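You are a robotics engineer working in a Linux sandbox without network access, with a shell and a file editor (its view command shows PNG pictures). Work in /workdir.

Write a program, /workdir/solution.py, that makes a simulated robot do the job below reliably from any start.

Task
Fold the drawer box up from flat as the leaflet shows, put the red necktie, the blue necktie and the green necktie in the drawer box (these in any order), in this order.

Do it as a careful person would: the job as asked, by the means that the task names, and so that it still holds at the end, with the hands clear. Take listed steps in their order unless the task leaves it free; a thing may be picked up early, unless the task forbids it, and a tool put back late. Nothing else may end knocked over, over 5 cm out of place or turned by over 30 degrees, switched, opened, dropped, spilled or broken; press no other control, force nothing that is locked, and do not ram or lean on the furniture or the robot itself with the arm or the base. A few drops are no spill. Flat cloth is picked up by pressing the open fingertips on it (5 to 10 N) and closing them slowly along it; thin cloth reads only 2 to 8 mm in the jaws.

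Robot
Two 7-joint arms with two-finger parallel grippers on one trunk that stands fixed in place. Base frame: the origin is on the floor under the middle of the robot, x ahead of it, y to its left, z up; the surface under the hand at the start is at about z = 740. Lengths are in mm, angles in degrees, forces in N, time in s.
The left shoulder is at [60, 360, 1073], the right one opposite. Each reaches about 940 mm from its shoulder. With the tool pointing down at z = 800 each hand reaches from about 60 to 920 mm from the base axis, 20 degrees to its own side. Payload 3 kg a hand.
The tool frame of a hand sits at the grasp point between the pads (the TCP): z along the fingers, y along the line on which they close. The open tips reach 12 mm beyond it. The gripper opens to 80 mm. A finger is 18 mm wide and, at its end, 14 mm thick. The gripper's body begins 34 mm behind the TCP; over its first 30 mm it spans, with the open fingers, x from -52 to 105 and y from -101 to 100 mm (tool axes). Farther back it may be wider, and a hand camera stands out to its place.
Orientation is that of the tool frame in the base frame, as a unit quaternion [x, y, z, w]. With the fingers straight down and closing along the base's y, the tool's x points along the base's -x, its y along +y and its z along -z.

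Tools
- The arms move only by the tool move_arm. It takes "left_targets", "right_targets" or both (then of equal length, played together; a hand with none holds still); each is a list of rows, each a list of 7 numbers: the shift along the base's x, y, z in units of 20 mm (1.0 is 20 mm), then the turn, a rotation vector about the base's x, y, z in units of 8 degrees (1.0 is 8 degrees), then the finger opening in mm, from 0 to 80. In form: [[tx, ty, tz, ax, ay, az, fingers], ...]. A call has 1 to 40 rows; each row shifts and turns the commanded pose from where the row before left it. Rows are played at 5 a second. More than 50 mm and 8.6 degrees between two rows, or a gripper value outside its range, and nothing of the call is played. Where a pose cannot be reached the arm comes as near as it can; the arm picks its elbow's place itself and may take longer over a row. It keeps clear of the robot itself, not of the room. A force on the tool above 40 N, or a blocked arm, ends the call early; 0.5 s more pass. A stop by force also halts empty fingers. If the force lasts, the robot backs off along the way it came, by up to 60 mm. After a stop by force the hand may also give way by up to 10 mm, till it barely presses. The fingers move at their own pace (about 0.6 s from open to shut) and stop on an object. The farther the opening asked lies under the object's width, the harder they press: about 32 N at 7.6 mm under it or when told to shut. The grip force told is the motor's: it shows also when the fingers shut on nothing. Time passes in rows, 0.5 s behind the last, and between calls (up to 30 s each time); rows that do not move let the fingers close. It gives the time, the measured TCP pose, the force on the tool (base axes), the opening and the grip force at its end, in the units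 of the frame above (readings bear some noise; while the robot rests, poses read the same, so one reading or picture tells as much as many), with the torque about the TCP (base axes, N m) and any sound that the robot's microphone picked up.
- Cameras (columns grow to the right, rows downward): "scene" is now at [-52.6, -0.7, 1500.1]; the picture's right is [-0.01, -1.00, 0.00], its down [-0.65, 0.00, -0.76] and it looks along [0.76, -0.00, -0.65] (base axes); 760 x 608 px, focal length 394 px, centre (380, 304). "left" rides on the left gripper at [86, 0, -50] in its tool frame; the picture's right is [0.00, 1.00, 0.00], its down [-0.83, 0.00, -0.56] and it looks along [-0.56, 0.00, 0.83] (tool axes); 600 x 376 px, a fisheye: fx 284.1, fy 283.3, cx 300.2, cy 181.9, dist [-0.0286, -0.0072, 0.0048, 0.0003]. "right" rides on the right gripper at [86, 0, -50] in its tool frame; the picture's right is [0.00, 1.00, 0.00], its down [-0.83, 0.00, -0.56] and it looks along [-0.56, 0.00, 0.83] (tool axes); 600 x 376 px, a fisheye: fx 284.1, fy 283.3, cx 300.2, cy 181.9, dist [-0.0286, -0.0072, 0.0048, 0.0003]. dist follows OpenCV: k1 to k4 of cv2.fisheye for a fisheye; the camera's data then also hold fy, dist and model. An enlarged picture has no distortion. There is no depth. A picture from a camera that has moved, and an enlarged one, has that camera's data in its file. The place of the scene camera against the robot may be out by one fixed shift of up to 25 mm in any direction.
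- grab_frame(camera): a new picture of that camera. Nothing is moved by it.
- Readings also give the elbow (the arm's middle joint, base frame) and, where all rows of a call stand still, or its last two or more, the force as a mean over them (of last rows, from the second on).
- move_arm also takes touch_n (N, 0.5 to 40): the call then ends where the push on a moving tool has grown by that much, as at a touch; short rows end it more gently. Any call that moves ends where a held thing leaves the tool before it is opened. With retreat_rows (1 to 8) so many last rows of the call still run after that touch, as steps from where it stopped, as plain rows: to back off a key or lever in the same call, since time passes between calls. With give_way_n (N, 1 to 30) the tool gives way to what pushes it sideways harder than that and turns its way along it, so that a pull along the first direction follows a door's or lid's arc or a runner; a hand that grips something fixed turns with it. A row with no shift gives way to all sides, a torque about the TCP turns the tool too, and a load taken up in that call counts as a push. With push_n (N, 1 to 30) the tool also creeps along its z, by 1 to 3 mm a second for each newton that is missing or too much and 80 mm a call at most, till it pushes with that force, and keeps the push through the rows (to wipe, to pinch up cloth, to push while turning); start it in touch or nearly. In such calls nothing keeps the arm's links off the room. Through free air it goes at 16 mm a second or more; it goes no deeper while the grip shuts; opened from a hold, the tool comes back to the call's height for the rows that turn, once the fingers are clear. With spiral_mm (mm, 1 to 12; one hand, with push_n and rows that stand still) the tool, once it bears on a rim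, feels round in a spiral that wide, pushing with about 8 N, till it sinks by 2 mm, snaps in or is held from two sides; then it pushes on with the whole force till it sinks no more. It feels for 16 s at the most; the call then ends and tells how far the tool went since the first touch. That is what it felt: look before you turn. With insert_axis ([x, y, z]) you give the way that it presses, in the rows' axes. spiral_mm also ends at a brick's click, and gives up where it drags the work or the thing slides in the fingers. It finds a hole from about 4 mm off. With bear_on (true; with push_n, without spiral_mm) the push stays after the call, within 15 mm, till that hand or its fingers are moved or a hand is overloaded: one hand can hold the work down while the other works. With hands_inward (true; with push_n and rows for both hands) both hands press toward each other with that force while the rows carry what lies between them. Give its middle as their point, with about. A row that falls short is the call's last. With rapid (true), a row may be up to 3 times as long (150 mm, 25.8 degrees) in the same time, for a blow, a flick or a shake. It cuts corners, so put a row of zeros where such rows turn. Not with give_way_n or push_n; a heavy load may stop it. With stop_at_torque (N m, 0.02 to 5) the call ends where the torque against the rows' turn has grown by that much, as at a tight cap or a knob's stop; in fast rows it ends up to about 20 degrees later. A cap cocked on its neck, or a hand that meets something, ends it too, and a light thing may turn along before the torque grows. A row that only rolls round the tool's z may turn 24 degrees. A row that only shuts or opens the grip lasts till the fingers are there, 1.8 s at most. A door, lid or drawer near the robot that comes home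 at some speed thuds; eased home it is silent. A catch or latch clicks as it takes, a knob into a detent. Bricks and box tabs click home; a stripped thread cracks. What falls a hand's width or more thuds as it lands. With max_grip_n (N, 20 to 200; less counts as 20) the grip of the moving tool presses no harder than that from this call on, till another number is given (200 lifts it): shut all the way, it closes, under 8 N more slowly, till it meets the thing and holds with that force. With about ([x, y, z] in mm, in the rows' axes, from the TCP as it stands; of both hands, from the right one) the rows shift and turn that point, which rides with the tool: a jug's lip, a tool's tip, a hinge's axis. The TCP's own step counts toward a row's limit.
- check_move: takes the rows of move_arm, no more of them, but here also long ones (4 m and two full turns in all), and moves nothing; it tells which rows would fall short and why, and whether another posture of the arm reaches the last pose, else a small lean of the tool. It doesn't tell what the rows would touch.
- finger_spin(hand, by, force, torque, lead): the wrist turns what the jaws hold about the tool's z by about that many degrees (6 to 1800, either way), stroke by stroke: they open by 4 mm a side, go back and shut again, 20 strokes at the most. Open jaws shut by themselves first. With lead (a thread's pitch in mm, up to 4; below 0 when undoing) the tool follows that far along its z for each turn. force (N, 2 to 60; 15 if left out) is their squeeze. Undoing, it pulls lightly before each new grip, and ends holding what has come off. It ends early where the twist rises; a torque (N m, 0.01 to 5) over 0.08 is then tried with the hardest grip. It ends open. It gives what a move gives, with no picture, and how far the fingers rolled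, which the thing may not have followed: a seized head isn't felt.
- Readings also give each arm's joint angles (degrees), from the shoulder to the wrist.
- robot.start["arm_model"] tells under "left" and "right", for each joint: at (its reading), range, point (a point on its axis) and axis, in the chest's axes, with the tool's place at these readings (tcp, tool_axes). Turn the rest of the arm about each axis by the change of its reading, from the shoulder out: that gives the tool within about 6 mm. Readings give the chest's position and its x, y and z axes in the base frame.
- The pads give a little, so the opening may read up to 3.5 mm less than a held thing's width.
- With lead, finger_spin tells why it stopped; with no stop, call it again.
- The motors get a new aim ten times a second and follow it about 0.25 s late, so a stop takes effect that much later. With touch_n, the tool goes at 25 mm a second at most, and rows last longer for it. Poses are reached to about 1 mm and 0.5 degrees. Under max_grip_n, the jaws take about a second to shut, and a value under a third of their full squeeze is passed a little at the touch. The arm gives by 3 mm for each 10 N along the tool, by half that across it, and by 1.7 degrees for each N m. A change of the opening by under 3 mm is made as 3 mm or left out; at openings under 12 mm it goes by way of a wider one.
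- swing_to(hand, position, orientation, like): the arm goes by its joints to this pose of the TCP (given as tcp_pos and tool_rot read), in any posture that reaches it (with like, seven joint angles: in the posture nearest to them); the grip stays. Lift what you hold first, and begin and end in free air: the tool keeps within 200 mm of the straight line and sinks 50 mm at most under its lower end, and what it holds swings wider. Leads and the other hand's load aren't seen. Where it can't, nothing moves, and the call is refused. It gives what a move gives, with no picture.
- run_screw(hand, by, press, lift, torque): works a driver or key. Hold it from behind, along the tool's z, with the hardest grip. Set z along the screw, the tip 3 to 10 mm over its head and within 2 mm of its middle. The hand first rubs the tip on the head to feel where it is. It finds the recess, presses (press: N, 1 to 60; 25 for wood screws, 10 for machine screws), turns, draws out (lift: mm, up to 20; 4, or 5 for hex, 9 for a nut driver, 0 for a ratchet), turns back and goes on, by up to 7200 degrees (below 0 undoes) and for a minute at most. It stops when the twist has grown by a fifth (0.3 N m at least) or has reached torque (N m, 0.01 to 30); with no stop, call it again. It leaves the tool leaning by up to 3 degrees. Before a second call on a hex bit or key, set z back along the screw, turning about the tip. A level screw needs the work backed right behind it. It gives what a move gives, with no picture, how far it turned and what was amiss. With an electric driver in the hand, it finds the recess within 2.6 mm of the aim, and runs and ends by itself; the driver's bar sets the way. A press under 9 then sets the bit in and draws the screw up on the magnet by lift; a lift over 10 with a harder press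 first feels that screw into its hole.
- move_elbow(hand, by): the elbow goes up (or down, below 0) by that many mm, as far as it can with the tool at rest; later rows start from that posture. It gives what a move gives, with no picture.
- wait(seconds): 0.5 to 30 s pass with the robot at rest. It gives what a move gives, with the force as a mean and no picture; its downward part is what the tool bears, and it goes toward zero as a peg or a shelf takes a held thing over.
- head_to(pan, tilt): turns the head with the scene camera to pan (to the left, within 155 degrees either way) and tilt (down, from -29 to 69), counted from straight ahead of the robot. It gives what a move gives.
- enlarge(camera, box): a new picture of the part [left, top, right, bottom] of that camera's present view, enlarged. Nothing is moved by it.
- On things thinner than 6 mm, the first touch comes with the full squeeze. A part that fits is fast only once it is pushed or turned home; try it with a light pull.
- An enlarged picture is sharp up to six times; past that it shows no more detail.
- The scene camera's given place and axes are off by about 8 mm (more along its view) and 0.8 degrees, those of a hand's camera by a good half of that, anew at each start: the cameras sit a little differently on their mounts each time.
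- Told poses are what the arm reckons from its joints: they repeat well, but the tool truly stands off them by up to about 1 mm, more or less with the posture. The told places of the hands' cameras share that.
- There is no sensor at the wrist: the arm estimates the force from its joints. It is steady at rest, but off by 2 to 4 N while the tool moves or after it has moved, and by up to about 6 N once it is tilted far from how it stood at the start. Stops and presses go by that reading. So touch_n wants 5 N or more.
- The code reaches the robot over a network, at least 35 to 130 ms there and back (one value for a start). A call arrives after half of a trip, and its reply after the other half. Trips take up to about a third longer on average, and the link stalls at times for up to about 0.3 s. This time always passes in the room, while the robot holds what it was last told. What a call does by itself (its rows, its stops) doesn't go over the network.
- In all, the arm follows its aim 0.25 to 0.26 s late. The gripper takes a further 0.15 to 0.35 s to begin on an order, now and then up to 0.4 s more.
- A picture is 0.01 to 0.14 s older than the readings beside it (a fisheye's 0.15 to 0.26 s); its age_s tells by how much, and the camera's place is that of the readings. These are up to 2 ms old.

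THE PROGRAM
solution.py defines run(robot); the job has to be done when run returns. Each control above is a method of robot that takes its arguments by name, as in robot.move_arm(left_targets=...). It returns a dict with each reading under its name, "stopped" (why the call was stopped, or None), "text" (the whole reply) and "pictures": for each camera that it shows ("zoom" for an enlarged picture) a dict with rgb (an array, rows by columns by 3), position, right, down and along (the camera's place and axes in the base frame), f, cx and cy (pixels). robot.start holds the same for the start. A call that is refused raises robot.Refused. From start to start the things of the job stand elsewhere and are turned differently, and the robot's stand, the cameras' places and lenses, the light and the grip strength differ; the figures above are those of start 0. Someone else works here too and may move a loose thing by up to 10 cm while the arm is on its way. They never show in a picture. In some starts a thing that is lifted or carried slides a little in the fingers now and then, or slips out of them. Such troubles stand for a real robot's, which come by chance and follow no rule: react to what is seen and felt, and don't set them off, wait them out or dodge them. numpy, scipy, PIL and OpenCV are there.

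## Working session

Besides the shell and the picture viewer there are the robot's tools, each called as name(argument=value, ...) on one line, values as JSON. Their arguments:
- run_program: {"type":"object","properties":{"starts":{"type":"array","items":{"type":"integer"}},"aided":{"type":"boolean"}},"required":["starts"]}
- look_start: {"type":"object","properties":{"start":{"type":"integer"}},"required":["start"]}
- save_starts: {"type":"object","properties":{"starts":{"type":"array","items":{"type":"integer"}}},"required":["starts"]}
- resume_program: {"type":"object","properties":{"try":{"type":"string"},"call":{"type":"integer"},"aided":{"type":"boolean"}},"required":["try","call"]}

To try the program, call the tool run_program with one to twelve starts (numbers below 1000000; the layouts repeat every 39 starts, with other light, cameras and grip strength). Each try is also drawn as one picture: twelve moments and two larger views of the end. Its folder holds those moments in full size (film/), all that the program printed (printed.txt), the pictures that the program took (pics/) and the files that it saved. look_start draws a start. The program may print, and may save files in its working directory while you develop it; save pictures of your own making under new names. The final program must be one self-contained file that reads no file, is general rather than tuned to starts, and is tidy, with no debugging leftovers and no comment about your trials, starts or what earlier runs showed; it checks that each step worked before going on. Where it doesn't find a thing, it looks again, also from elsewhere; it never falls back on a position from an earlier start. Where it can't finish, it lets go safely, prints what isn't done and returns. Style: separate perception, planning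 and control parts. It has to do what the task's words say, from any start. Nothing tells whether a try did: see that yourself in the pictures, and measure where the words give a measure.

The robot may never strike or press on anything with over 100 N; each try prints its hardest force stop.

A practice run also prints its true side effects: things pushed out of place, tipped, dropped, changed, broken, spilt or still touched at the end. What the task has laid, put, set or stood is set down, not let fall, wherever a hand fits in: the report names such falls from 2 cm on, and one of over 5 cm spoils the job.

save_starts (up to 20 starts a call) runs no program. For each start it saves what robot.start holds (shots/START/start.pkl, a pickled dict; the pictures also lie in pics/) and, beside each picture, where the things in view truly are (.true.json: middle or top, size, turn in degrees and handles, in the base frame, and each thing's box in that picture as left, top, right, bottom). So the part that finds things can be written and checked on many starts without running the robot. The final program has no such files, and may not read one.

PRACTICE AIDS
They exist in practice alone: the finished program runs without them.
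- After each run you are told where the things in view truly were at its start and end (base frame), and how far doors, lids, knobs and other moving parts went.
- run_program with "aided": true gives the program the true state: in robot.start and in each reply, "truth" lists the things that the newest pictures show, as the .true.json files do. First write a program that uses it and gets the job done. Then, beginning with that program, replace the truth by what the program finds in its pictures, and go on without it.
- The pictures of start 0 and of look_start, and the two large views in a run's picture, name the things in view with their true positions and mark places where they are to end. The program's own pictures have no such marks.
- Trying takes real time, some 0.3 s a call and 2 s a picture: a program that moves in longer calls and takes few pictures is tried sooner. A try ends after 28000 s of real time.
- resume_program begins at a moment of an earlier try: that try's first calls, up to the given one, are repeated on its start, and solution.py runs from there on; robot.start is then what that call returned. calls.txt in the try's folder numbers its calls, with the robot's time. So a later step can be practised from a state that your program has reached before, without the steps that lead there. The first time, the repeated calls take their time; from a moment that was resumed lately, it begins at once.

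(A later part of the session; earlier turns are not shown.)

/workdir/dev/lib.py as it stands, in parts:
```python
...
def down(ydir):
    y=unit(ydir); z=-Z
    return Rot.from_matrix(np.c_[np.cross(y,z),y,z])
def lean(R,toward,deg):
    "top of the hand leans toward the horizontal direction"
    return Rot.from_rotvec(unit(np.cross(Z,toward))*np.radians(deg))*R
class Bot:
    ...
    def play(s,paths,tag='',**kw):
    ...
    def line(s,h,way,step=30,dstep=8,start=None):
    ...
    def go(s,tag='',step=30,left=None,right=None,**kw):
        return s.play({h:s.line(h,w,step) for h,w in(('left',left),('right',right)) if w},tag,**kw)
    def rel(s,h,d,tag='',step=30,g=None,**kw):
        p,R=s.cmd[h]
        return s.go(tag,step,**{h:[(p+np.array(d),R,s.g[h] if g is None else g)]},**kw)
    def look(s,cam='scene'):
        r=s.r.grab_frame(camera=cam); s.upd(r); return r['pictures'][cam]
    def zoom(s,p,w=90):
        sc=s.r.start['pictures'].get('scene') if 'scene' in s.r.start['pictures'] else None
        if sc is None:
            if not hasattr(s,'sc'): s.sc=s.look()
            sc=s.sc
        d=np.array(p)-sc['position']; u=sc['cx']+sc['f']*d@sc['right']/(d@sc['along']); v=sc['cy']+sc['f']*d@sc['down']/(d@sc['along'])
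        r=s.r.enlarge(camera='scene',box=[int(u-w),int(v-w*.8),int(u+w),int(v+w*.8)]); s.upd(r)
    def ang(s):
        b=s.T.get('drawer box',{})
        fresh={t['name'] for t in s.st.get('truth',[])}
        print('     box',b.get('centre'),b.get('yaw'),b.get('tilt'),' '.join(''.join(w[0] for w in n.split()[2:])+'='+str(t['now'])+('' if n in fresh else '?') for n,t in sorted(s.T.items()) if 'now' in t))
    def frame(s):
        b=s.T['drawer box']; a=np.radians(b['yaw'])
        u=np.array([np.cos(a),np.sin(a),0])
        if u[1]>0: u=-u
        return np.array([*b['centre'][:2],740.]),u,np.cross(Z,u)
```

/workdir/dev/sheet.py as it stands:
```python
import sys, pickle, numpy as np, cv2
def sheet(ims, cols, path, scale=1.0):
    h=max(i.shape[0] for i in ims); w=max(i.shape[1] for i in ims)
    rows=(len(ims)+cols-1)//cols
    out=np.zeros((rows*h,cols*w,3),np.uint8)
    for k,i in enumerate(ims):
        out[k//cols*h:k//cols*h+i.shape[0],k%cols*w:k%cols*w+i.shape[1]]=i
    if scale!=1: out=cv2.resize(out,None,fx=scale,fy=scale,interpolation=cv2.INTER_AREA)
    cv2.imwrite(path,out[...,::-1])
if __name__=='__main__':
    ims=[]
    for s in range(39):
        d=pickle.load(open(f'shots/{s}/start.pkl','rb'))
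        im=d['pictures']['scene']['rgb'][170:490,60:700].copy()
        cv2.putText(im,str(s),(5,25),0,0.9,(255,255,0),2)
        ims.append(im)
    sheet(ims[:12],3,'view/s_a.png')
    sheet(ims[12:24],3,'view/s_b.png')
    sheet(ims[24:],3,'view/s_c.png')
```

View /workdir/start0/pics/000_scene.png

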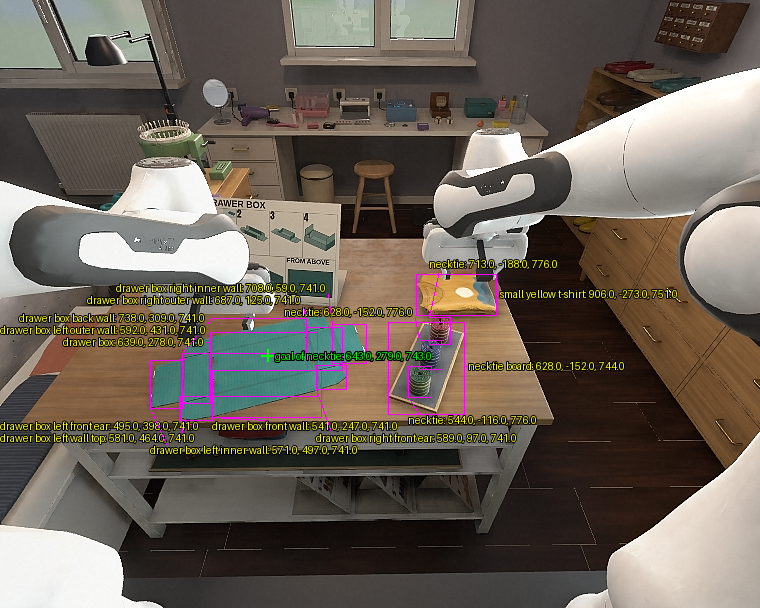

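```bash
cd /workdir && ls runs/004_start0/pics | head -30; cat shots/37/pics/*scene*.true.json 2>/dev/null | head -c 6000; ls shots/37 shots/37/pics; cat dev/mont.py
```

```text
000_left.json
000_left.png
000_right.json
000_right.png
000_scene.json
000_scene.png
004_zoom.json
004_zoom.png
005_zoom.json
005_zoom.png
007_zoom.json
007_zoom.png
008_zoom.json
008_zoom.png
011_zoom.json
011_zoom.png
012_zoom.json
012_zoom.png
014_zoom.json
014_zoom.png
015_zoom.json
015_zoom.png
018_zoom.json
018_zoom.png
019_zoom.json
019_zoom.png
{"time_s": 0.0, "things": [{"name": "drawer box", "centre": [597.0, 146.0, 741.0], "size": [256.0, 143.0, 3.0], "yaw": -87.0, "tilt": 0, "foot_top_z": [740.0, 743.0], "box": [276, 286, 356, 328]}, {"name": "necktie", "centre": [628.0, -219.0, 776.0], "size": [51.0, 51.0, 54.0], "yaw": -173.0, "tilt": 0, "foot_top_z": [749.0, 803.0], "box": [414, 272, 429, 294]}, {"name": "drawer box inside", "top": [601.0, 146.0, 743.0], "size": [212.0, 116.0], "yaw": -87.0}, {"name": "necktie", "centre": [537.0, -230.0, 776.0], "size": [51.0, 51.0, 54.0], "yaw": -103.0, "tilt": 0, "foot_top_z": [749.0, 803.0], "box": [422, 292, 440, 314]}, {"name": "necktie", "centre": [446.0, -240.0, 776.0], "size": [51.0, 51.0, 54.0], "yaw": -33.0, "tilt": 0, "foot_top_z": [749.0, 803.0], "box": [431, 314, 451, 337]}, {"name": "necktie board", "centre": [537.0, -230.0, 744.0], "size": [120.0, 280.0, 9.0], "yaw": 97.0, "tilt": 0, "foot_top_z": [740.0, 749.0], "box": [401, 277, 463, 348]}, {"name": "drawer box leaflet", "centre": [876.0, 241.0, 873.0], "size": [420.0, 193.0, 265.0], "yaw": -77.0, "tilt": 0, "foot_top_z": [740.0, 1005.0], "box": [209, 175, 352, 283]}, {"name": "drawer box left back ear", "centre": [691.0, 308.0, 741.0], "handles": [[685.0, 335.0, 741.0]], "moves":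 "turns", "axis": [1.0, 0.05, 0.0], "pivot": [694.0, 276.0, 741.0], "now": 0.0, "shut_open": [90.0, 0.0], "box": [261, 282, 281, 296]}, {"name": "drawer box back wall", "centre": [700.0, 151.0, 741.0], "moves": "turns", "axis": [0.05, -1.0, 0.0], "pivot": [668.0, 149.0, 741.0], "now": 0.0, "shut_open": [90.0, 0.0], "box": [280, 274, 351, 295]}, {"name": "drawer box left outer wall", "centre": [589.0, 306.0, 741.0], "moves": "turns", "axis": [1.0, 0.05, 0.0], "pivot": [591.0, 274.0, 741.0], "now": 0.0, "shut_open": [90.0, 0.0], "box": [256, 295, 279, 331]}, {"name": "drawer box left wall top", "centre": [587.0, 340.0, 741.0], "moves": "turns", "axis": [1.0, 0.05, 0.0], "pivot": [587.0, 337.0, 741.0], "now": 0.0, "shut_open": [90.0, 0.0], "box": [254, 297, 261, 330]}, {"name": "drawer box right inner wall", "centre": [608.0, -83.0, 741.0], "handles": [[609.0, -106.0, 741.0]], "moves": "turns", "axis": [-1.0, -0.05, 0.0], "pivot": [606.0, -52.0, 741.0], "now": 0.0, "shut_open": [90.0, 0.0], "box": [372, 283, 395, 314]}, {"name": "drawer box right front ear", "centre": [503.0, -16.0, 741.0], "handles": [[508.0, -43.0, 741.0]], "moves": "turns", "axis": [-1.0, -0.05, 0.0], "pivot": [499.0, 16.0, 741.0], "now": 0.0, "shut_open": [90.0, 0.0], "box": [355, 316, 378, 333]}, {"name": "drawer box left inner wall", "centre": [586.0, 375.0, 741.0], "handles": [[585.0, 398.0, 741.0]], "moves": "turns", "axis": [1.0, 0.05, 0.0], "pivot": [587.0, 344.0, 741.0], "now": 0.0, "shut_open": [90.0, 0.0], "box": [234, 298, 259, 332]}, {"name": "drawer box right wall top", "centre": [606.0, -49.0, 741.0], "moves": "turns", "axis": [-1.0, -0.05, 0.0], "pivot": [606.0, -45.0, 741.0], "now": 0.0, "shut_open": [90.0, 0.0], "box": [370, 284, 377, 314]}, {"name": "drawer box left front ear", "centre":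 [487.0, 298.0, 741.0], "handles": [[490.0, 325.0, 741.0]], "moves": "turns", "axis": [1.0, 0.05, 0.0], "pivot": [487.0, 266.0, 741.0], "now": 0.0, "shut_open": [90.0, 0.0], "box": [254, 328, 277, 345]}]}shots/37:
pics
start.pkl

shots/37/pics:
000_left.json
000_left.png
000_left.true.json
000_right.json
000_right.png
000_right.true.json
000_scene.json
000_scene.png
000_scene.true.json
import sys,glob,cv2
sys.path.insert(0,'/workdir/dev')
from sheet import sheet
out,cols,scale=sys.argv[1],int(sys.argv[2]),float(sys.argv[3])
ims=[]
for f in sys.argv[4:]:
    im=cv2.imread(f)[...,::-1].copy()
    cv2.putText(im,f.split('/')[-1][:-4],(5,25),0,0.8,(255,255,0),2)
    ims.append(im)
sheet(ims,cols,out,scale)
```

```bash
cd /workdir && python dev/mont.py view/a.png 2 1.0 runs/004_start0/pics/004_zoom.png runs/004_start0/pics/005_zoom.png runs/004_start0/pics/007_zoom.png runs/004_start0/pics/008_zoom.png; cat dev/sheet.py
```

```text
import sys, pickle, numpy as np, cv2
def sheet(ims, cols, path, scale=1.0):
    h=max(i.shape[0] for i in ims); w=max(i.shape[1] for i in ims)
    rows=(len(ims)+cols-1)//cols
    out=np.zeros((rows*h,cols*w,3),np.uint8)
    for k,i in enumerate(ims):
        out[k//cols*h:k//cols*h+i.shape[0],k%cols*w:k%cols*w+i.shape[1]]=i
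    if scale!=1: out=cv2.resize(out,None,fx=scale,fy=scale,interpolation=cv2.INTER_AREA)
    cv2.imwrite(path,out[...,::-1])
if __name__=='__main__':
    ims=[]
    for s in range(39):
        d=pickle.load(open(f'shots/{s}/start.pkl','rb'))
        im=d['pictures']['scene']['rgb'][170:490,60:700].copy()
        cv2.putText(im,str(s),(5,25),0,0.9,(255,255,0),2)
        ims.append(im)
    sheet(ims[:12],3,'view/s_a.png')
    sheet(ims[12:24],3,'view/s_b.png')
    sheet(ims[24:],3,'view/s_c.png')
```

View /workdir/view/a.png

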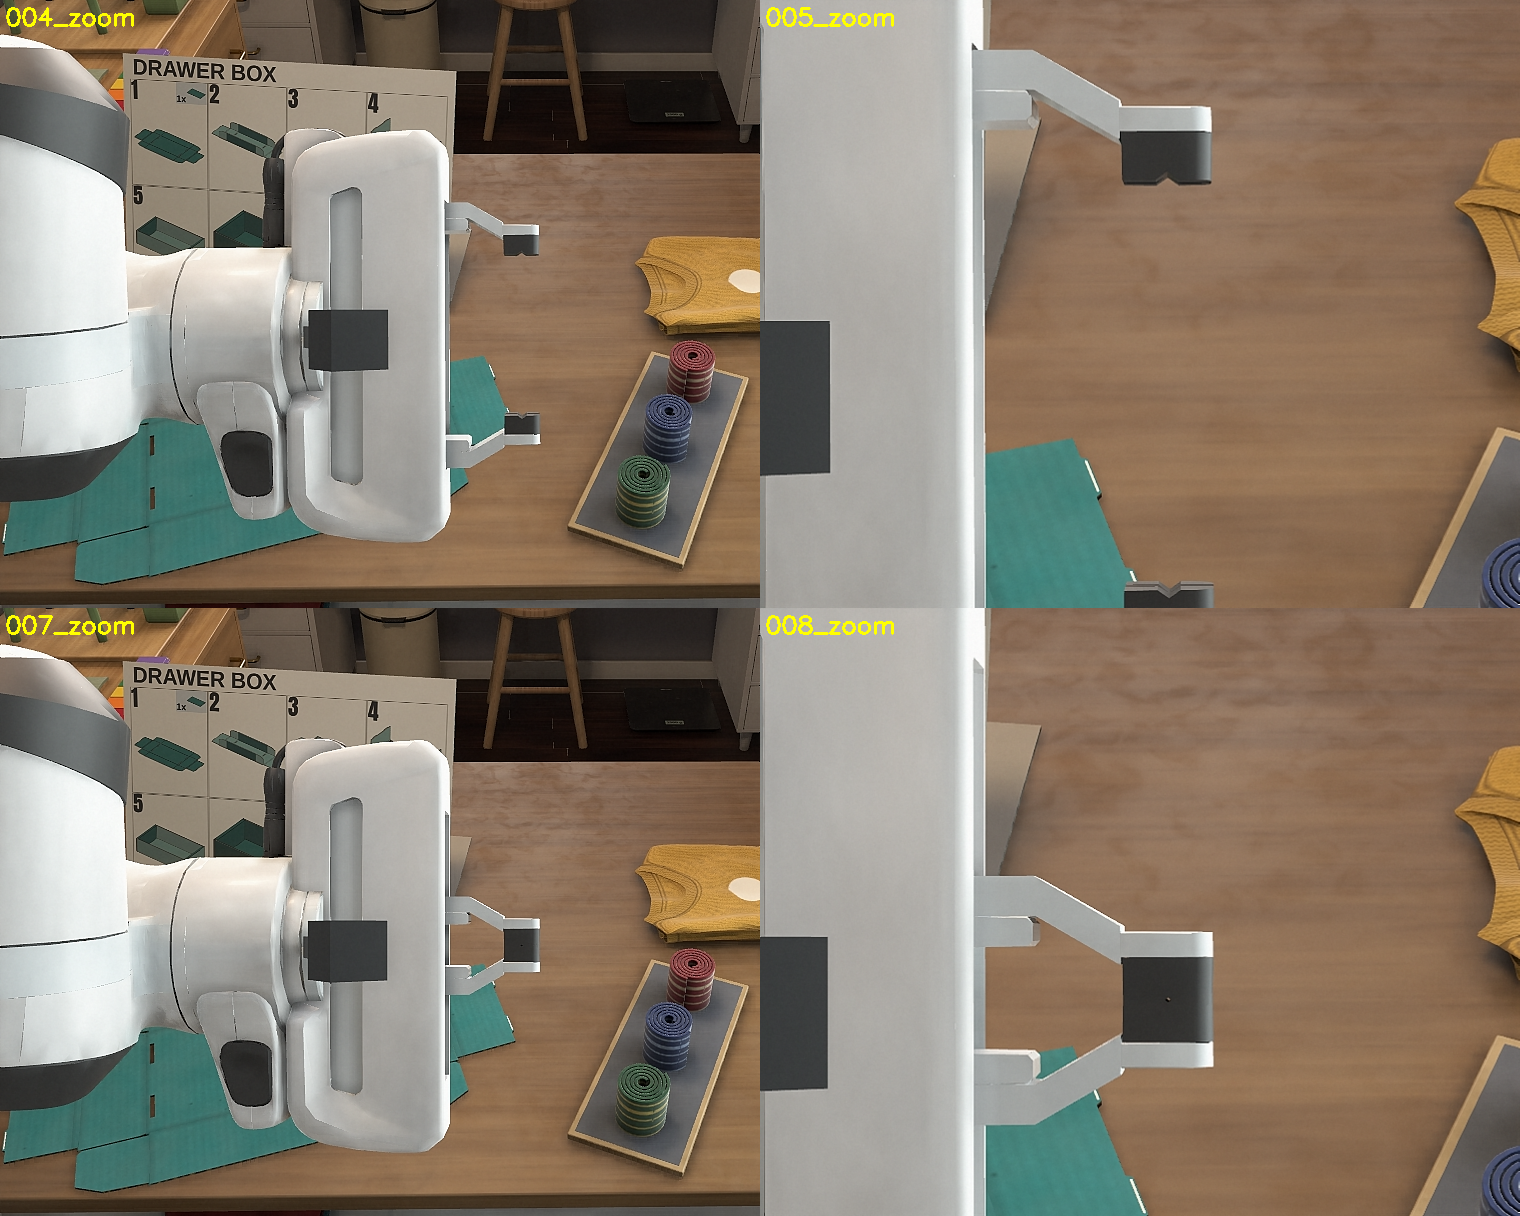

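```bash
cd /workdir && cat > dev/top.py <<'EOF'
import sys,pickle,numpy as np,cv2
def topview(P,x0=250,x1=1150,y0=-800,y1=900,res=1.5,z=740):
    xs=np.arange(x1,x0,-res); ys=np.arange(y1,y0,-res)
    X,Y=np.meshgrid(xs,ys,indexing='ij')
    d=np.stack([X,Y,np.full_like(X,z)],-1)-np.array(P['position'])
    w=d@np.array(P['along'])
    u=P['cx']+P['f']*(d@np.array(P['right']))/w; v=P['cy']+P['f']*(d@np.array(P['down']))/w
    im=cv2.remap(P['rgb'],u.astype('f4'),v.astype('f4'),cv2.INTER_CUBIC)
    for x in range(300,x1,100):
        r=int((x1-x)/res); cv2.line(im,(0,r),(im.shape[1],r),(255,255,0),1); cv2.putText(im,str(x),(2,r-2),0,0.4,(255,255,0))
    for y in range(-700,y1,100):
        c=int((y1-y)/res); cv2.line(im,(c,0),(c,im.shape[0]),(255,255,0),1); cv2.putText(im,str(y),(c+2,12),0,0.4,(255,255,0))
    return im
if __name__=='__main__':
    d=pickle.load(open(f'shots/{sys.argv[1]}/start.pkl','rb'))
    cv2.imwrite('view/a.png',topview(d['pictures']['scene'])[...,::-1])
EOF
python dev/top.py 37
```

```text
(no output)
```

View /workdir/view/a.png

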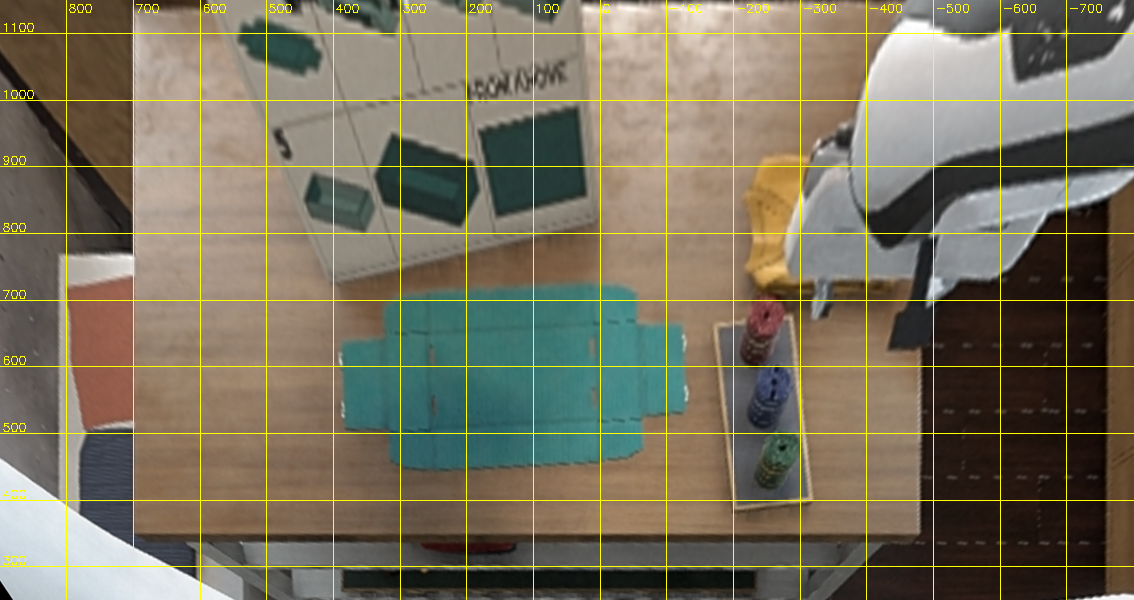

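```bash
cd /workdir && cat > dev/e4.py <<'EOF'
X=np.array([1.,0,0]);Y=np.array([0,1.,0])
def run(robot):
    B=Bot(robot); c,u,v=B.frame()
    R=down(-u)
    B.go('above',left=[(c+Z*80,R,70),(c+Z*18,R,70)])
    B.play({'left':[B.cmd['left']+(70,)]*5},'press',push_n=8)
    p=B.cmd['left'][0].copy(); p[:2]=[448,200]
    B.go('slide',step=15,left=[(p,down(Y),70)],push_n=8); B.ang()
    B.rel('left',[0,0,60]); B.go('away',left=[([500,520,1000],down(Y),70)]); B.ang()
    c,u,v=B.frame(); H=c-v*71.5+Z*1.5
    def pose(th,r=41,up=0):
        R=lean(down(v),-v,90-th); t=np.radians(th)
        return H+(-v*np.cos(t)+Z*np.sin(t))*(r+3)+Z*up,R
    R=pose(45)[1]
    p0=H-v*41-R.apply([0,0,3])
    B.go('pre',right=[([400,-50,950],R,40),(p0-v*55+Z*80,R,40),(p0-v*55,R,40)])
    B.go('in',step=15,right=[(p0,R,40)]); B.ang(); B.zoom(H,70)
    B.go('lift',step=10,right=[(pose(45,up=2)[0],R,40)]); B.ang()
    B.play({'right':[B.cmd['right']+(0,)]*8},'close',max_grip_n=20); B.ang(); B.zoom(H,70)
    last=45
    for th in (45,70,90,110,125):
        if th>last: B.go(f'fold {th}',right=[(*pose(a,up=2),0) for a in np.arange(last+5,th+1,5)])
        B.ang(); print(B.st['right_ft_torque'],B.st['right_finger_force'])
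        B.play({'right':[B.cmd['right']+(50,)]*5},'open'); B.ang()
        robot.wait(seconds=3); B.look(); B.ang()
        if th==125: break
        B.play({'right':[B.cmd['right']+(0,)]*8},'close'); B.ang()
        last=th
    B.rel('right',[0,0,100]); B.ang(); B.zoom(H,70)
EOF
cat dev/lib.py dev/e4.py > solution.py
```

```text
(no output)
```

run_program(starts=[37], aided=true)

```text
start 37: the program ran to its end; ended at 71 s after 36 calls; force stops 0; side effects: none; picture: runs/018_start37/film.png
truly, at the start (base frame, mm): drawer box middle [597.0, 146.0, 741.0], turned -87.0 degrees; necktie middle [628.0, -219.0, 776.0], turned -173.0 degrees; drawer box inside top [601.0, 146.0, 743.0], turned -87.0 degrees; necktie middle [537.0, -230.0, 776.0], turned -103.0 degrees; necktie middle [446.0, -240.0, 776.0], turned -33.0 degrees; necktie board middle [537.0, -230.0, 744.0], turned 97.0 degrees; drawer box leaflet middle [876.0, 241.0, 873.0], turned -77.0 degrees; drawer box left back ear middle [691.0, 308.0, 741.0], turned to 0.0 degrees (shut 90.0, open 0.0); drawer box back wall middle [700.0, 151.0, 741.0], turned to 0.0 degrees (shut 90.0, open 0.0); drawer box left outer wall middle [589.0, 306.0, 741.0], turned to 0.0 degrees (shut 90.0, open 0.0); drawer box left wall top middle [587.0, 340.0, 741.0], turned to 0.0 degrees (shut 90.0, open 0.0); drawer box right inner wall middle [608.0, -83.0, 741.0], turned to 0.0 degrees (shut 90.0, open 0.0); drawer box right front ear middle [503.0, -16.0, 741.0], turned to 0.0 degrees (shut 90.0, open 0.0); drawer box left inner wall middle [586.0, 375.0, 741.0], turned to 0.0 degrees (shut 90.0, open 0.0); drawer box right wall top middle [606.0, -49.0, 741.0], turned to 0.0 degrees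 (shut 90.0, open 0.0); drawer box left front ear middle [487.0, 298.0, 741.0], turned to 0.0 degrees (shut 90.0, open 0.0)
truly, at the end (base frame, mm): drawer box middle [490.0, 178.0, 741.0], turned -87.0 degrees; necktie middle [628.0, -219.0, 776.0], turned -173.0 degrees; drawer box inside top [494.0, 178.0, 743.0], turned -87.0 degrees; necktie middle [537.0, -230.0, 776.0], turned -103.0 degrees; necktie middle [446.0, -240.0, 776.0], turned -33.0 degrees; drawer box left inner wall middle [480.0, 407.0, 742.0], turned to 0.0 degrees (shut 90.0, open 0.0); drawer box right outer wall middle [498.0, 18.0, 742.0], turned to 0.0 degrees (shut 90.0, open 0.0); drawer box left wall top middle [481.0, 373.0, 742.0], turned to 0.0 degrees (shut 90.0, open 0.0); drawer box right wall top middle [499.0, -17.0, 742.0], turned to 0.0 degrees (shut 90.0, open 0.0); drawer box right front ear middle [396.0, 16.0, 742.0], turned to 0.0 degrees (shut 90.0, open 0.0); drawer box right inner wall middle [501.0, -51.0, 742.0], turned to 0.0 degrees (shut 90.0, open 0.0); drawer box right back ear middle [599.0, 26.0, 742.0], turned to 0.1 degrees (shut 90.0, open 0.0); drawer box left outer wall middle [483.0, 338.0, 742.0], turned to 0.0 degrees (shut 90.0, open 0.0); drawer box left back ear middle [585.0, 340.0, 742.0], turned to 0.0 degrees (shut 90.0, open 0.0); drawer box front wall middle [387.0, 173.0, 742.0], turned to 0.0 degrees (shut 90.0, open 0.0); drawer box back wall middle [593.0, 183.0, 742.0], turned to 0.0 degrees (shut 90.0, open 0.0)
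truly, parts that move: drawer box left back ear turns from 90 (shut) to 0 (open) degrees: 0 at the start, 0 to 0 on the way, 0 at the end; drawer box back wall turns from 90 (shut) to 0 (open) degrees: 0 at the start, 0 to 0 on the way, 0 at the end; drawer box left outer wall turns from 90 (shut) to 0 (open) degrees: 0 at the start, 0 to 0 on the way, 0 at the end; drawer box left wall top turns from 90 (shut) to 0 (open) degrees: 0 at the start, 0 to 0 on the way, 0 at the end; drawer box right inner wall turns from 90 (shut) to 0 (open) degrees: 0 at the start, 0 to 0 on the way, 0 at the end; drawer box right front ear turns from 90 (shut) to 0 (open) degrees: 0 at the start, 0 to 0 on the way, 0 at the end; drawer box left inner wall turns from 90 (shut) to 0 (open) degrees: 0 at the start, 0 to 0 on the way, 0 at the end; drawer box right wall top turns from 90 (shut) to 0 (open) degrees: 0 at the start, 0 to 0 on the way, 0 at the end
0 lfe=0.0? liw=0.0 low=0.0 lwt=0.0 rbe=0.1 rfe=0.0 riw=0.0 row=0.0 rwt=0.0
     box [490.0, 178.0, 741.0] -87.0 0 bw=0.0 fw=0.0 lbe=0.0 lfe=0.0? liw=0.0 low=0.0 lwt=0.0 rbe=0.1 rfe=0.0 riw=0.0 row=0.0 rwt=0.0
[52.5] close l:[500.3 519.2 995. ] e[ 0.3 -0.8 -5. ] F[-1.3  0.1 -1.9] g69.9 r:[461.5  54.8 937.1] e[  42.9 -119.5  149.6] F[-0.3 -2.3 -0.1] g0.0 
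     box [490.0, 178.0, 741.0] -87.0 0 bw=0.0 fw=0.0 lbe=0.0 lfe=0.0? liw=0.0 low=0.0 lwt=0.0 rbe=0.1 rfe=0.0 riw=0.0 row=0.0 rwt=0.0
[53.9] fold 110 l:[500.2 519.2 995.2] e[ 0.2 -0.8 -4.8] F[-1.1 -1.4 -1.7] g69.9 r:[476.2  55.6 934.8] e[  42.6 -119.4  150. ] F[-1.3 -1.3 -0.9] g0.0 
     box [490.0, 178.0, 741.0] -87.0 0 bw=0.0 fw=0.0 lbe=0.0 lfe=0.0? liw=0.0 low=0.0 lwt=0.0 rbe=0.1 rfe=0.0 riw=0.0 row=0.0 rwt=0.0
[0.14, -0.19, -0.07] 18.8
[56.0] open l:[500.3 519.2 995. ] e[ 0.3 -0.8 -5. ] F[-0.4 -1.1 -1.9] g69.9 r:[476.6  55.2 934.7] e[  43.  -119.8  149.9] F[-2.  -0.4 -0.4] g50.0 
     box [490.0, 178.0, 741.0] -87.0 0 bw=0.0 fw=0.0 lbe=0.0 lfe=0.0? liw=0.0 low=0.0 lwt=0.0 rbe=0.1 rfe=0.0 riw=0.0 row=0.0 rwt=0.0
     box [490.0, 178.0, 741.0] -87.0 0 bw=0.0 fw=0.0 lbe=0.0 lfe=0.0? liw=0.0 low=0.0 lwt=0.0 rbe=0.1 rfe=0.0 riw=0.0 row=0.0 rwt=0.0
[63.0] close l:[500.3 519.2 995. ] e[ 0.3 -0.8 -5. ] F[-0.3 -1.1 -2. ] g69.9 r:[476.6  55.2 934.7] e[  43.  -119.8  149.9] F[-2.2 -0.4 -0.3] g0.7 
     box [490.0, 178.0, 741.0] -87.0 0 bw=0.0 fw=0.0 lbe=0.0 lfe=0.0? liw=0.0 low=0.0 lwt=0.0 rbe=0.1 rfe=0.0 riw=0.0 row=0.0 rwt=0.0
[64.2] fold 125 l:[500.3 519.2 995.2] e[ 0.3 -0.8 -4.8] F[-1.3  0.9 -2.2] g69.9 r:[486.4  55.8 928.5] e[  42.6 -119.8  149. ] F[-0.1 -0.7  0.8] g0.7 
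     box [490.0, 178.0, 741.0] -87.0 0 bw=0.0 fw=0.0 lbe=0.0 lfe=0.0? liw=0.0 low=0.0 lwt=0.0 rbe=0.1 rfe=0.0 riw=0.0 row=0.0 rwt=0.0
[0.13, -0.05, -0.09] 0.0
[66.1] open l:[500.3 519.2 995. ] e[ 0.3 -0.8 -5. ] F[-1.1  0.9 -2.3] g69.9 r:[486.7  55.5 928.6] e[  42.9 -120.1  149.1] F[-1.6 -1.6  0.5] g50.0 
     box [490.0, 178.0, 741.0] -87.0 0 bw=0.0 fw=0.0 lbe=0.0 lfe=0.0? liw=0.0 low=0.0 lwt=0.0 rbe=0.1 rfe=0.0 riw=0.0 row=0.0 rwt=0.0
     box [490.0, 178.0, 741.0] -87.0 0 bw=0.0 fw=0.0 lbe=0.0 lfe=0.0? liw=0.0 low=0.0 lwt=0.0 rbe=0.1 rfe=0.0 riw=0.0 row=0.0 rwt=0.0
[71.1]  l:[500.2 519.4 994.8] e[ 0.2 -0.6 -5.2] F[-1.1  0.1 -2.2] g69.9 r:[ 486.1   56.  1028.5] e[  42.3 -119.6  149. ] F[-0.5 -0.8 -0.7] g50.0 
     box [490.0, 178.0, 741.0] -87.0 0 bw=0.0 fw=0.0 lbe=0.0 lfe=0.0? liw=0.0 low=0.0 lwt=0.0 rbe=0.1 rfe=0.0 riw=0.0 row=0.0 rwt=0.0
```

```bash
cd /workdir && head -c 3500 runs/018_start37/printed.txt
```

```text
[3.0] above l:[596.6 145.5 758.2] e[-0.4 -0.5  0.2] F[-1.4 -0.8  1.4] g69.9 r:[ 449.  -262.5  999.3] e[-0.1  0.   0.1] F[-1.7 -0.1 -2.8] g79.9 
[4.5] press l:[596.6 145.1 755.4] e[-0.4 -0.9 -2.6] F[-4.6 -0.8  8.7] g69.9 r:[ 448.9 -262.6  999.3] e[-0.2 -0.1  0.1] F[-1.4 -0.1 -2.9] g79.9 
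[7.3] slide l:[451.7 198.7 755.6] e[ 3.7 -1.3  0.2] F[ 2.8 -1.6  8.8] g69.9 r:[ 449.  -262.6  999.2] e[-0.1 -0.1  0. ] F[-2.2 -2.  -2.1] g79.9 
     box [491.0, 178.0, 741.0] -87.0 0 bw=0.0 fw=0.0 lbe=0.0 lfe=0.0 liw=0.0 low=0.0 lwt=0.0 rbe=0.0? rfe=0.0 riw=0.0? row=0.0 rwt=-0.0?
[8.2]  l:[448.6 199.5 810.6] e[ 0.6 -0.5 -5. ] F[ 0.8  1.8 -3.5] g69.9 r:[ 449.4 -262.4  999.2] e[0.3 0.1 0. ] F[-1.8 -0.8  0.1] g79.9 
[11.4] away l:[500.4 519.4 995.5] e[ 0.4 -0.6 -4.5] F[-0.2 -0.3 -1.6] g69.9 r:[ 449.2 -262.5  999.2] e[0.1 0.  0. ] F[-1.1 -0.8 -0.8] g79.9 
     box [490.0, 178.0, 741.0] -87.0 0 bw=0.0? fw=0.0? lbe=0.0 lfe=0.0 liw=0.0 low=0.0 lwt=0.0 rbe=0.1 rfe=0.0 riw=0.0 row=0.0 rwt=0.0
[15.3] pre l:[500.3 519.2 995.1] e[ 0.3 -0.8 -4.9] F[ 0.   0.4 -2.7] g69.9 r:[364.1  49.  892.7] e[  43.5 -120.1  149.1] F[-0.7  0.6 -1.4] g40.0 
[16.7] in l:[500.2 519.1 995.1] e[ 0.2 -0.9 -4.9] F[-0.3  0.3 -2.4] g69.9 r:[418.8  51.7 893.4] e[  43.3 -120.3  149.8] F[-2.  -1.7 -1.1] g40.0 
     box [490.0, 178.0, 741.0] -87.0 0 bw=0.0 fw=0.0 lbe=0.0? lfe=0.0 liw=0.0 low=0.0 lwt=0.0 rbe=0.1 rfe=0.0 riw=0.0 row=0.0 rwt=0.0
[18.1] lift l:[500.3 519.1 995.1] e[ 0.3 -0.9 -4.9] F[ 0.1 -0.6 -2.6] g69.9 r:[431.1  53.2 923.8] e[  43.6 -119.4  149.2] F[ 0.  -1.6 -1.4] g40.0 
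     box [490.0, 178.0, 741.0] -87.0 0 bw=0.0 fw=0.0 lbe=0.0 lfe=0.0? liw=0.0 low=0.0 lwt=0.0 rbe=0.1 rfe=0.0 riw=0.0 row=0.0 rwt=0.0
[21.4] close l:[500.3 519.2 995. ] e[ 0.3 -0.8 -5. ] F[ 0.  -0.5 -2.8] g69.9 r:[431.1  52.8 923.9] e[  43.6 -119.8  149.3] F[-0.7 -2.3 -0.3] g0.0 
     box [490.0, 178.0, 741.0] -87.0 0 bw=0.0 fw=0.0 lbe=0.0 lfe=0.0? liw=0.0 low=0.0 lwt=0.0 rbe=0.1 rfe=0.0 riw=0.0 row=0.0 rwt=0.0
     box [490.0, 178.0, 741.0] -87.0 0 bw=0.0 fw=0.0 lbe=0.0 lfe=0.0? liw=0.0 low=0.0 lwt=0.0 rbe=0.1 rfe=0.0 riw=0.0 row=0.0 rwt=0.0
[0.24, 0.0, 0.22] 0.0
[23.6] open l:[500.3 519.2 995. ] e[ 0.3 -0.8 -5. ] F[ 0.  -0.6 -2.6] g69.9 r:[431.1  52.9 923.9] e[  43.6 -119.7  149.3] F[-0.7 -2.4 -0.3] g50.0 
     box [490.0, 178.0, 741.0] -87.0 0 bw=0.0 fw=0.0 lbe=0.0 lfe=0.0? liw=0.0 low=0.0 lwt=0.0 rbe=0.1 rfe=0.0 riw=0.0 row=0.0 rwt=0.0
     box [490.0, 178.0, 741.0] -87.0 0 bw=0.0 fw=0.0 lbe=0.0 lfe=0.0? liw=0.0 low=0.0 lwt=0.0 rbe=0.1 rfe=0.0 riw=0.0 row=0.0 rwt=0.0
[30.8] close l:[500.3 519.2 995. ] e[ 0.3 -0.8 -5. ] F[ 0.  -0.6 -2.8] g69.9 r:[431.1  52.9 923.9] e[  43.6 -119.7  149.3] F[-0.6 -2.2 -0.3] g0.0 
     box [490.0, 178.0, 741.0] -87.0 0 bw=0.0 fw=0.0 lbe=0.0 lfe=0.0? liw=0.0 low=0.0 lwt=0.0 rbe=0.1 rfe=0.0 riw=0.0 row=0.0 rwt=0.0
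[32.4] fold 70 l:[500.2 519.2 995.1] e[ 0.2 -0.8 -4.9] F[-0.8 -0.6 -2.2] g69.9 r:[446.4  54.1 934.4] e[  42.8 -119.4  149.6] F[-0.8 -0.4  1.3] g0.0 
     box [490.0, 178.0, 741.0] -87.0 0 bw=0.0 fw=0.0 lbe=0.0 lfe=0.0? liw=0.0 low=0.0 lwt=0.0 rbe=0.1 rfe=0.0 riw=0.0 row=0.0 rwt=0.0
[0.07, -0.03, 0.12] 19.1
[34.5] open l:[500.3 519.2 995.1] e[ 0.3 -0.8 -4.9] F[-0.7 -0.5 -2.6] g69.9 r:[446.6  53.7 934.3] e[  43.  -119.8  149.5] F[-0.7 -1.3  0.1] g49.6 
     box [490.0, 178.0, 741.0] -87.0 0 bw=0.0 fw=0.0 lbe=0.0 lfe=0.0? liw=0.0 low=0.0 lwt=0.0 rbe=0.1 rfe=0.0 riw=0.0 row=0.0 rwt=0.0
     box [490.0, 178.0, 741.0] -87.0 0 bw=0.0 fw=0.0 lbe=0.0 lfe=0.0? liw=0.0 low=0.0 lwt=0
```

View /workdir/runs/018_start37/film.png

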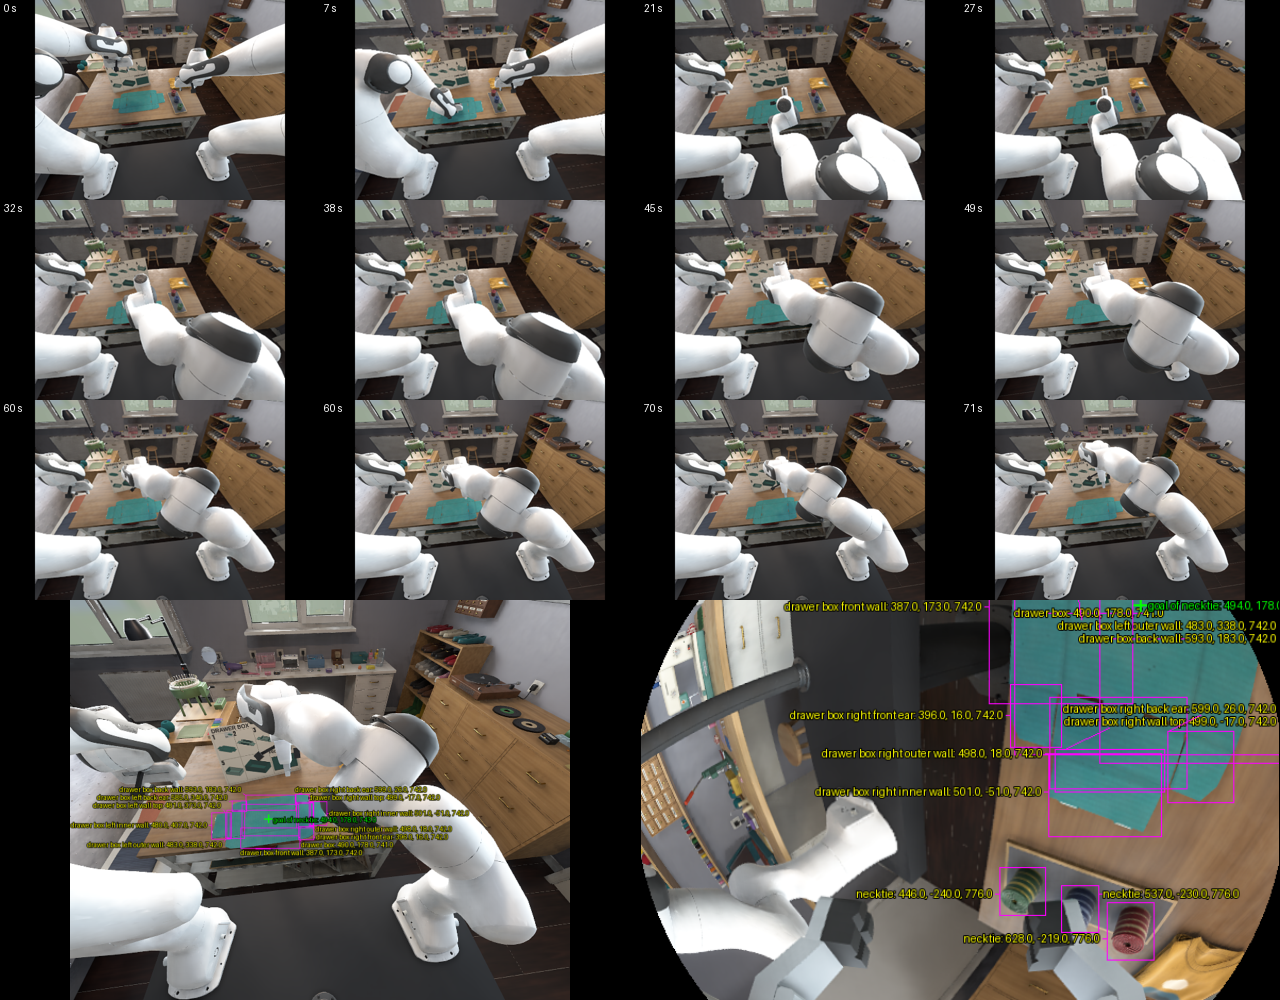

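```bash
cd /workdir && python - <<'EOF'
import pickle,json
d=pickle.load(open('shots/37/start.pkl','rb'))
print(json.dumps(d['arm_model'],default=lambda o:o.tolist())[:3500])
print(d['text'])
EOF
head -c 3000 runs/018_start37/calls.txt; ls runs/018_start37
```

```text
{"left": {"at": [7.17, 10.02, 5.55, 106.05, -1.07, 63.98, 13.13], "range": [[-164.0, 164.0], [-99.0, 99.0], [-164.0, 164.0], [6.0, 174.0], [-164.0, 164.0], [-33.0, 179.0], [-209.0, 119.0]], "point": [[60.0, 360.0, 0.0], [60.0, 360.0, 0.0], [114.5, 353.1, 311.2], [193.8, 335.1, 296.9], [565.5, 250.2, 202.6], [565.5, 250.2, 202.6], [651.2, 230.2, 95.6]], "axis": [[0.0, 0.0, -1.0], [0.1248, 0.9922, 0.0], [-0.1726, 0.0217, -0.9848], [0.2187, 0.9756, -0.0168], [-0.8753, 0.2038, 0.4386], [0.2268, 0.974, 0.0], [-0.0002, 0.0, 1.0]], "slides": [false, false, false, false, false, false, false], "tcp": [651.2, 230.2, -4.4], "tool_axes": [[-1.0, -0.0004, -0.0002], [-0.0004, 1.0, 0.0], [0.0002, 0.0, -1.0]]}, "right": {"at": [7.11, -19.92, 7.06, 151.16, 3.16, 48.69, 11.57], "range": [[-164.0, 164.0], [-99.0, 99.0], [-164.0, 164.0], [6.0, 174.0], [-164.0, 164.0], [-33.0, 179.0], [-209.0, 119.0]], "point": [[60.0, -360.0, 0.0], [60.0, -360.0, 0.0], [-46.9, -373.3, 297.1], [28.3, -353.7, 325.0], [363.0, -280.1, 133.3], [363.0, -280.1, 133.3], [449.2, -262.3, 26.2]], "axis": [[0.0, 0.0, 1.0], [-0.1238, 0.9923, 0.0], [-0.3382, -0.0422, 0.9401], [-0.2375, 0.9705, -0.0419], [0.7355, 0.1515, -0.6604], [-0.2022, 0.9793, -0.0005], [-0.0002, -0.0005, -1.0]], "slides": [false, false, false, false, false, false, false], "tcp": [449.2, -262.4, -73.8], "tool_axes": [[-1.0, -0.0016, 0.0002], [-0.0016, 1.0, -0.0005], [-0.0002, -0.0005, -1.0]]}}
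time_s: 0.0
left_tcp_pos: [651.4, 230.3, 1068.5]
left_tool_rot: [0.0, 1.0, 0.0, 0.0]
left_ft_force: [0.0, 0.0, 0.0]
left_ft_torque: [0.0, 0.0, 0.0]
left_finger_gap: 79.9
left_finger_force: 0.1
left_joint angles: [7.2, 10.0, 5.6, 106.0, -1.1, 64.0, 13.1]
left_elbow: [194.0, 335.1, 1370.1]
right_tcp_pos: [449.1, -262.5, 999.2]
right_tool_rot: [-0.001, 1.0, 0.0, 0.0]
right_ft_force: [0.0, 0.0, 0.0]
right_ft_torque: [0.0, 0.0, 0.0]
right_finger_gap: 79.9
right_finger_force: 0.0
right_joint angles: [7.1, -19.9, 7.1, 151.2, 3.2, 48.7, 11.6]
right_elbow: [28.0, -354.2, 1398.1]
chest position: [-0.1, -0.0, 1073.0]
chest axes: [[1.0, 0.0, 0.0], [0.0, 1.0, 0.0], [0.0, 0.0, 1.0]]
head pan, tilt: [-6.5, 49.6]
1 3.0 s move_arm
2 4.5 s move_arm
3 7.3 s move_arm
4 8.2 s move_arm
5 11.4 s move_arm
6 15.3 s move_arm
7 16.7 s move_arm
8 16.7 s enlarge
9 18.1 s move_arm
10 21.4 s move_arm
11 21.5 s enlarge
12 23.6 s move_arm
13 27.2 s wait
14 27.2 s grab_frame
15 30.8 s move_arm
16 32.4 s move_arm
17 34.5 s move_arm
18 38.1 s wait
19 38.1 s grab_frame
20 41.5 s move_arm
21 42.8 s move_arm
22 45.0 s move_arm
23 48.5 s wait
24 48.6 s grab_frame
25 52.5 s move_arm
26 53.9 s move_arm
27 56.0 s move_arm
28 59.6 s wait
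29 59.6 s grab_frame
30 63.0 s move_arm
31 64.2 s move_arm
32 66.1 s move_arm
33 69.7 s wait
34 69.7 s grab_frame
35 71.1 s move_arm
36 71.1 s enlarge
calls.txt
film
film.png
pics
printed.txt
solution.py
```

```bash
cd /workdir && cat > dev/e5.py <<'EOF'
X=np.array([1.,0,0]);Y=np.array([0,1.,0])
def chk(B,h,way):
    p0,R0=B.cmd[h]; rows=[]
    for p,R in way:
        p=np.array(p,float)
        rows.append([float(x) for x in np.r_[(p-p0)/20,np.degrees((R*R0.inv()).as_rotvec())/8,40]]); p0,R0=p,R
    r=B.r.check_move(**{h+'_targets':rows})
    return r['text']
def run(robot):
    B=Bot(robot)
    for h,ys in(('right',(170,0,-150)),('left',(170,0,350,500))):
        for y in ys:
            for s in (1,-1):
                R=lean(down(s*X),-X,45)
                t=chk(B,h,[([450,y,950],down(s*X)),([400,y,850],R),([320,y,742],R)])
                print(h,y,s,t[:420])
EOF
cat dev/lib.py dev/e5.py > solution.py
```

```text
(no output)
```

run_program(starts=[37])

```text
start 37: the program ran to its end; ended at 1 s after 14 calls; force stops 0; side effects: none; picture: runs/019_start37/film.png
truly, at the start (base frame, mm): drawer box middle [597.0, 146.0, 741.0], turned -87.0 degrees; necktie middle [628.0, -219.0, 776.0], turned -173.0 degrees; drawer box inside top [601.0, 146.0, 743.0], turned -87.0 degrees; necktie middle [537.0, -230.0, 776.0], turned -103.0 degrees; necktie middle [446.0, -240.0, 776.0], turned -33.0 degrees; necktie board middle [537.0, -230.0, 744.0], turned 97.0 degrees; drawer box leaflet middle [876.0, 241.0, 873.0], turned -77.0 degrees; drawer box left back ear middle [691.0, 308.0, 741.0], turned to 0.0 degrees (shut 90.0, open 0.0); drawer box back wall middle [700.0, 151.0, 741.0], turned to 0.0 degrees (shut 90.0, open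 0.0); drawer box left outer wall middle [589.0, 306.0, 741.0], turned to 0.0 degrees (shut 90.0, open 0.0); drawer box left wall top middle [587.0, 340.0, 741.0], turned to 0.0 degrees (shut 90.0, open 0.0); drawer box right inner wall middle [608.0, -83.0, 741.0], turned to 0.0 degrees (shut 90.0, open 0.0); drawer box right front ear middle [503.0, -16.0, 741.0], turned to 0.0 degrees (shut 90.0, open 0.0); drawer box left inner wall middle [586.0, 375.0, 741.0], turned to 0.0 degrees (shut 90.0, open 0.0); drawer box right wall top middle [606.0, -49.0, 741.0], turned to 0.0 degrees (shut 90.0, open 0.0); drawer box left front ear middle [487.0, 298.0, 741.0], turned to 0.0 degrees (shut 90.0, open 0.0)
truly, at the end (base frame, mm): drawer box middle [597.0, 146.0, 741.0], turned -87.0 degrees; necktie middle [628.0, -219.0, 776.0], turned -173.0 degrees; drawer box inside top [601.0, 146.0, 743.0], turned -87.0 degrees; necktie middle [537.0, -230.0, 776.0], turned -103.0 degrees; necktie middle [446.0, -240.0, 776.0], turned -33.0 degrees; necktie board middle [537.0, -230.0, 744.0], turned 97.0 degrees; drawer box leaflet middle [876.0, 241.0, 873.0], turned -77.0 degrees; drawer box left back ear middle [691.0, 308.0, 741.0], turned to 0.0 degrees (shut 90.0, open 0.0); drawer box back wall middle [700.0, 151.0, 741.0], turned to 0.0 degrees (shut 90.0, open 0.0); drawer box left outer wall middle [589.0, 306.0, 741.0], turned to 0.0 degrees (shut 90.0, open 0.0); drawer box left wall top middle [587.0, 340.0, 741.0], turned to 0.0 degrees (shut 90.0, open 0.0); drawer box right inner wall middle [608.0, -83.0, 741.0], turned to 0.0 degrees (shut 90.0, open 0.0); drawer box right front ear middle [503.0, -16.0, 741.0], turned to 0.0 degrees (shut 90.0, open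 0.0); drawer box left inner wall middle [586.0, 375.0, 741.0], turned to 0.0 degrees (shut 90.0, open 0.0); drawer box right wall top middle [606.0, -49.0, 741.0], turned to 0.0 degrees (shut 90.0, open 0.0); drawer box left front ear middle [487.0, 298.0, 741.0], turned to 0.0 degrees (shut 90.0, open 0.0)
truly, parts that move: drawer box left back ear turns from 90 (shut) to 0 (open) degrees: 0 at the start, 0 to 0 on the way, 0 at the end; drawer box back wall turns from 90 (shut) to 0 (open) degrees: 0 at the start, 0 to 0 on the way, 0 at the end; drawer box left outer wall turns from 90 (shut) to 0 (open) degrees: 0 at the start, 0 to 0 on the way, 0 at the end; drawer box left wall top turns from 90 (shut) to 0 (open) degrees: 0 at the start, 0 to 0 on the way, 0 at the end; drawer box right inner wall turns from 90 (shut) to 0 (open) degrees: 0 at the start, 0 to 0 on the way, 0 at the end; drawer box right front ear turns from 90 (shut) to 0 (open) degrees: 0 at the start, 0 to 0 on the way, 0 at the end; drawer box left inner wall turns from 90 (shut) to 0 (open) degrees: 0 at the start, 0 to 0 on the way, 0 at the end; drawer box right wall top turns from 90 (shut) to 0 (open) degrees: 0 at the start, 0 to 0 on the way, 0 at the end
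right 170 1 right hand would fall short: row 2, 3 (row 2: the arm would meet the robot's body; short by 21.0 mm and 8.0 degrees; another posture of the arm reaches the last pose)
right 170 -1 every row is in reach
right 0 1 every row is in reach
right 0 -1 every row is in reach
right -150 1 every row is in reach
right -150 -1 every row is in reach
left 170 1 every row is in reach
left 170 -1 every row is in reach
left 0 1 every row is in reach
left 0 -1 every row is in reach
left 350 1 left hand would fall short: row 2, 3 (row 2: the arm would meet the robot's body; short by 15.0 mm and 6.0 degrees; no clear posture reaches the last pose from here; it does with the tool turned by [0.0, 15.0, 0.0] degrees about the base axes)
left 350 -1 left hand would fall short: row 2, 3 (row 2: the arm would meet the robot's body; short by 14.0 mm and 6.0 degrees; no clear posture reaches the last pose from here; it does with the tool turned by [-8.0, 11.0, -8.0] degrees about the base axes)
left 500 1 left hand would fall short: row 3 (row 3: the arm would meet the robot's body; short by 13.0 mm and 0.0 degrees; another posture of the arm reaches the last pose)
left 500 -1 every row is in reach
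```

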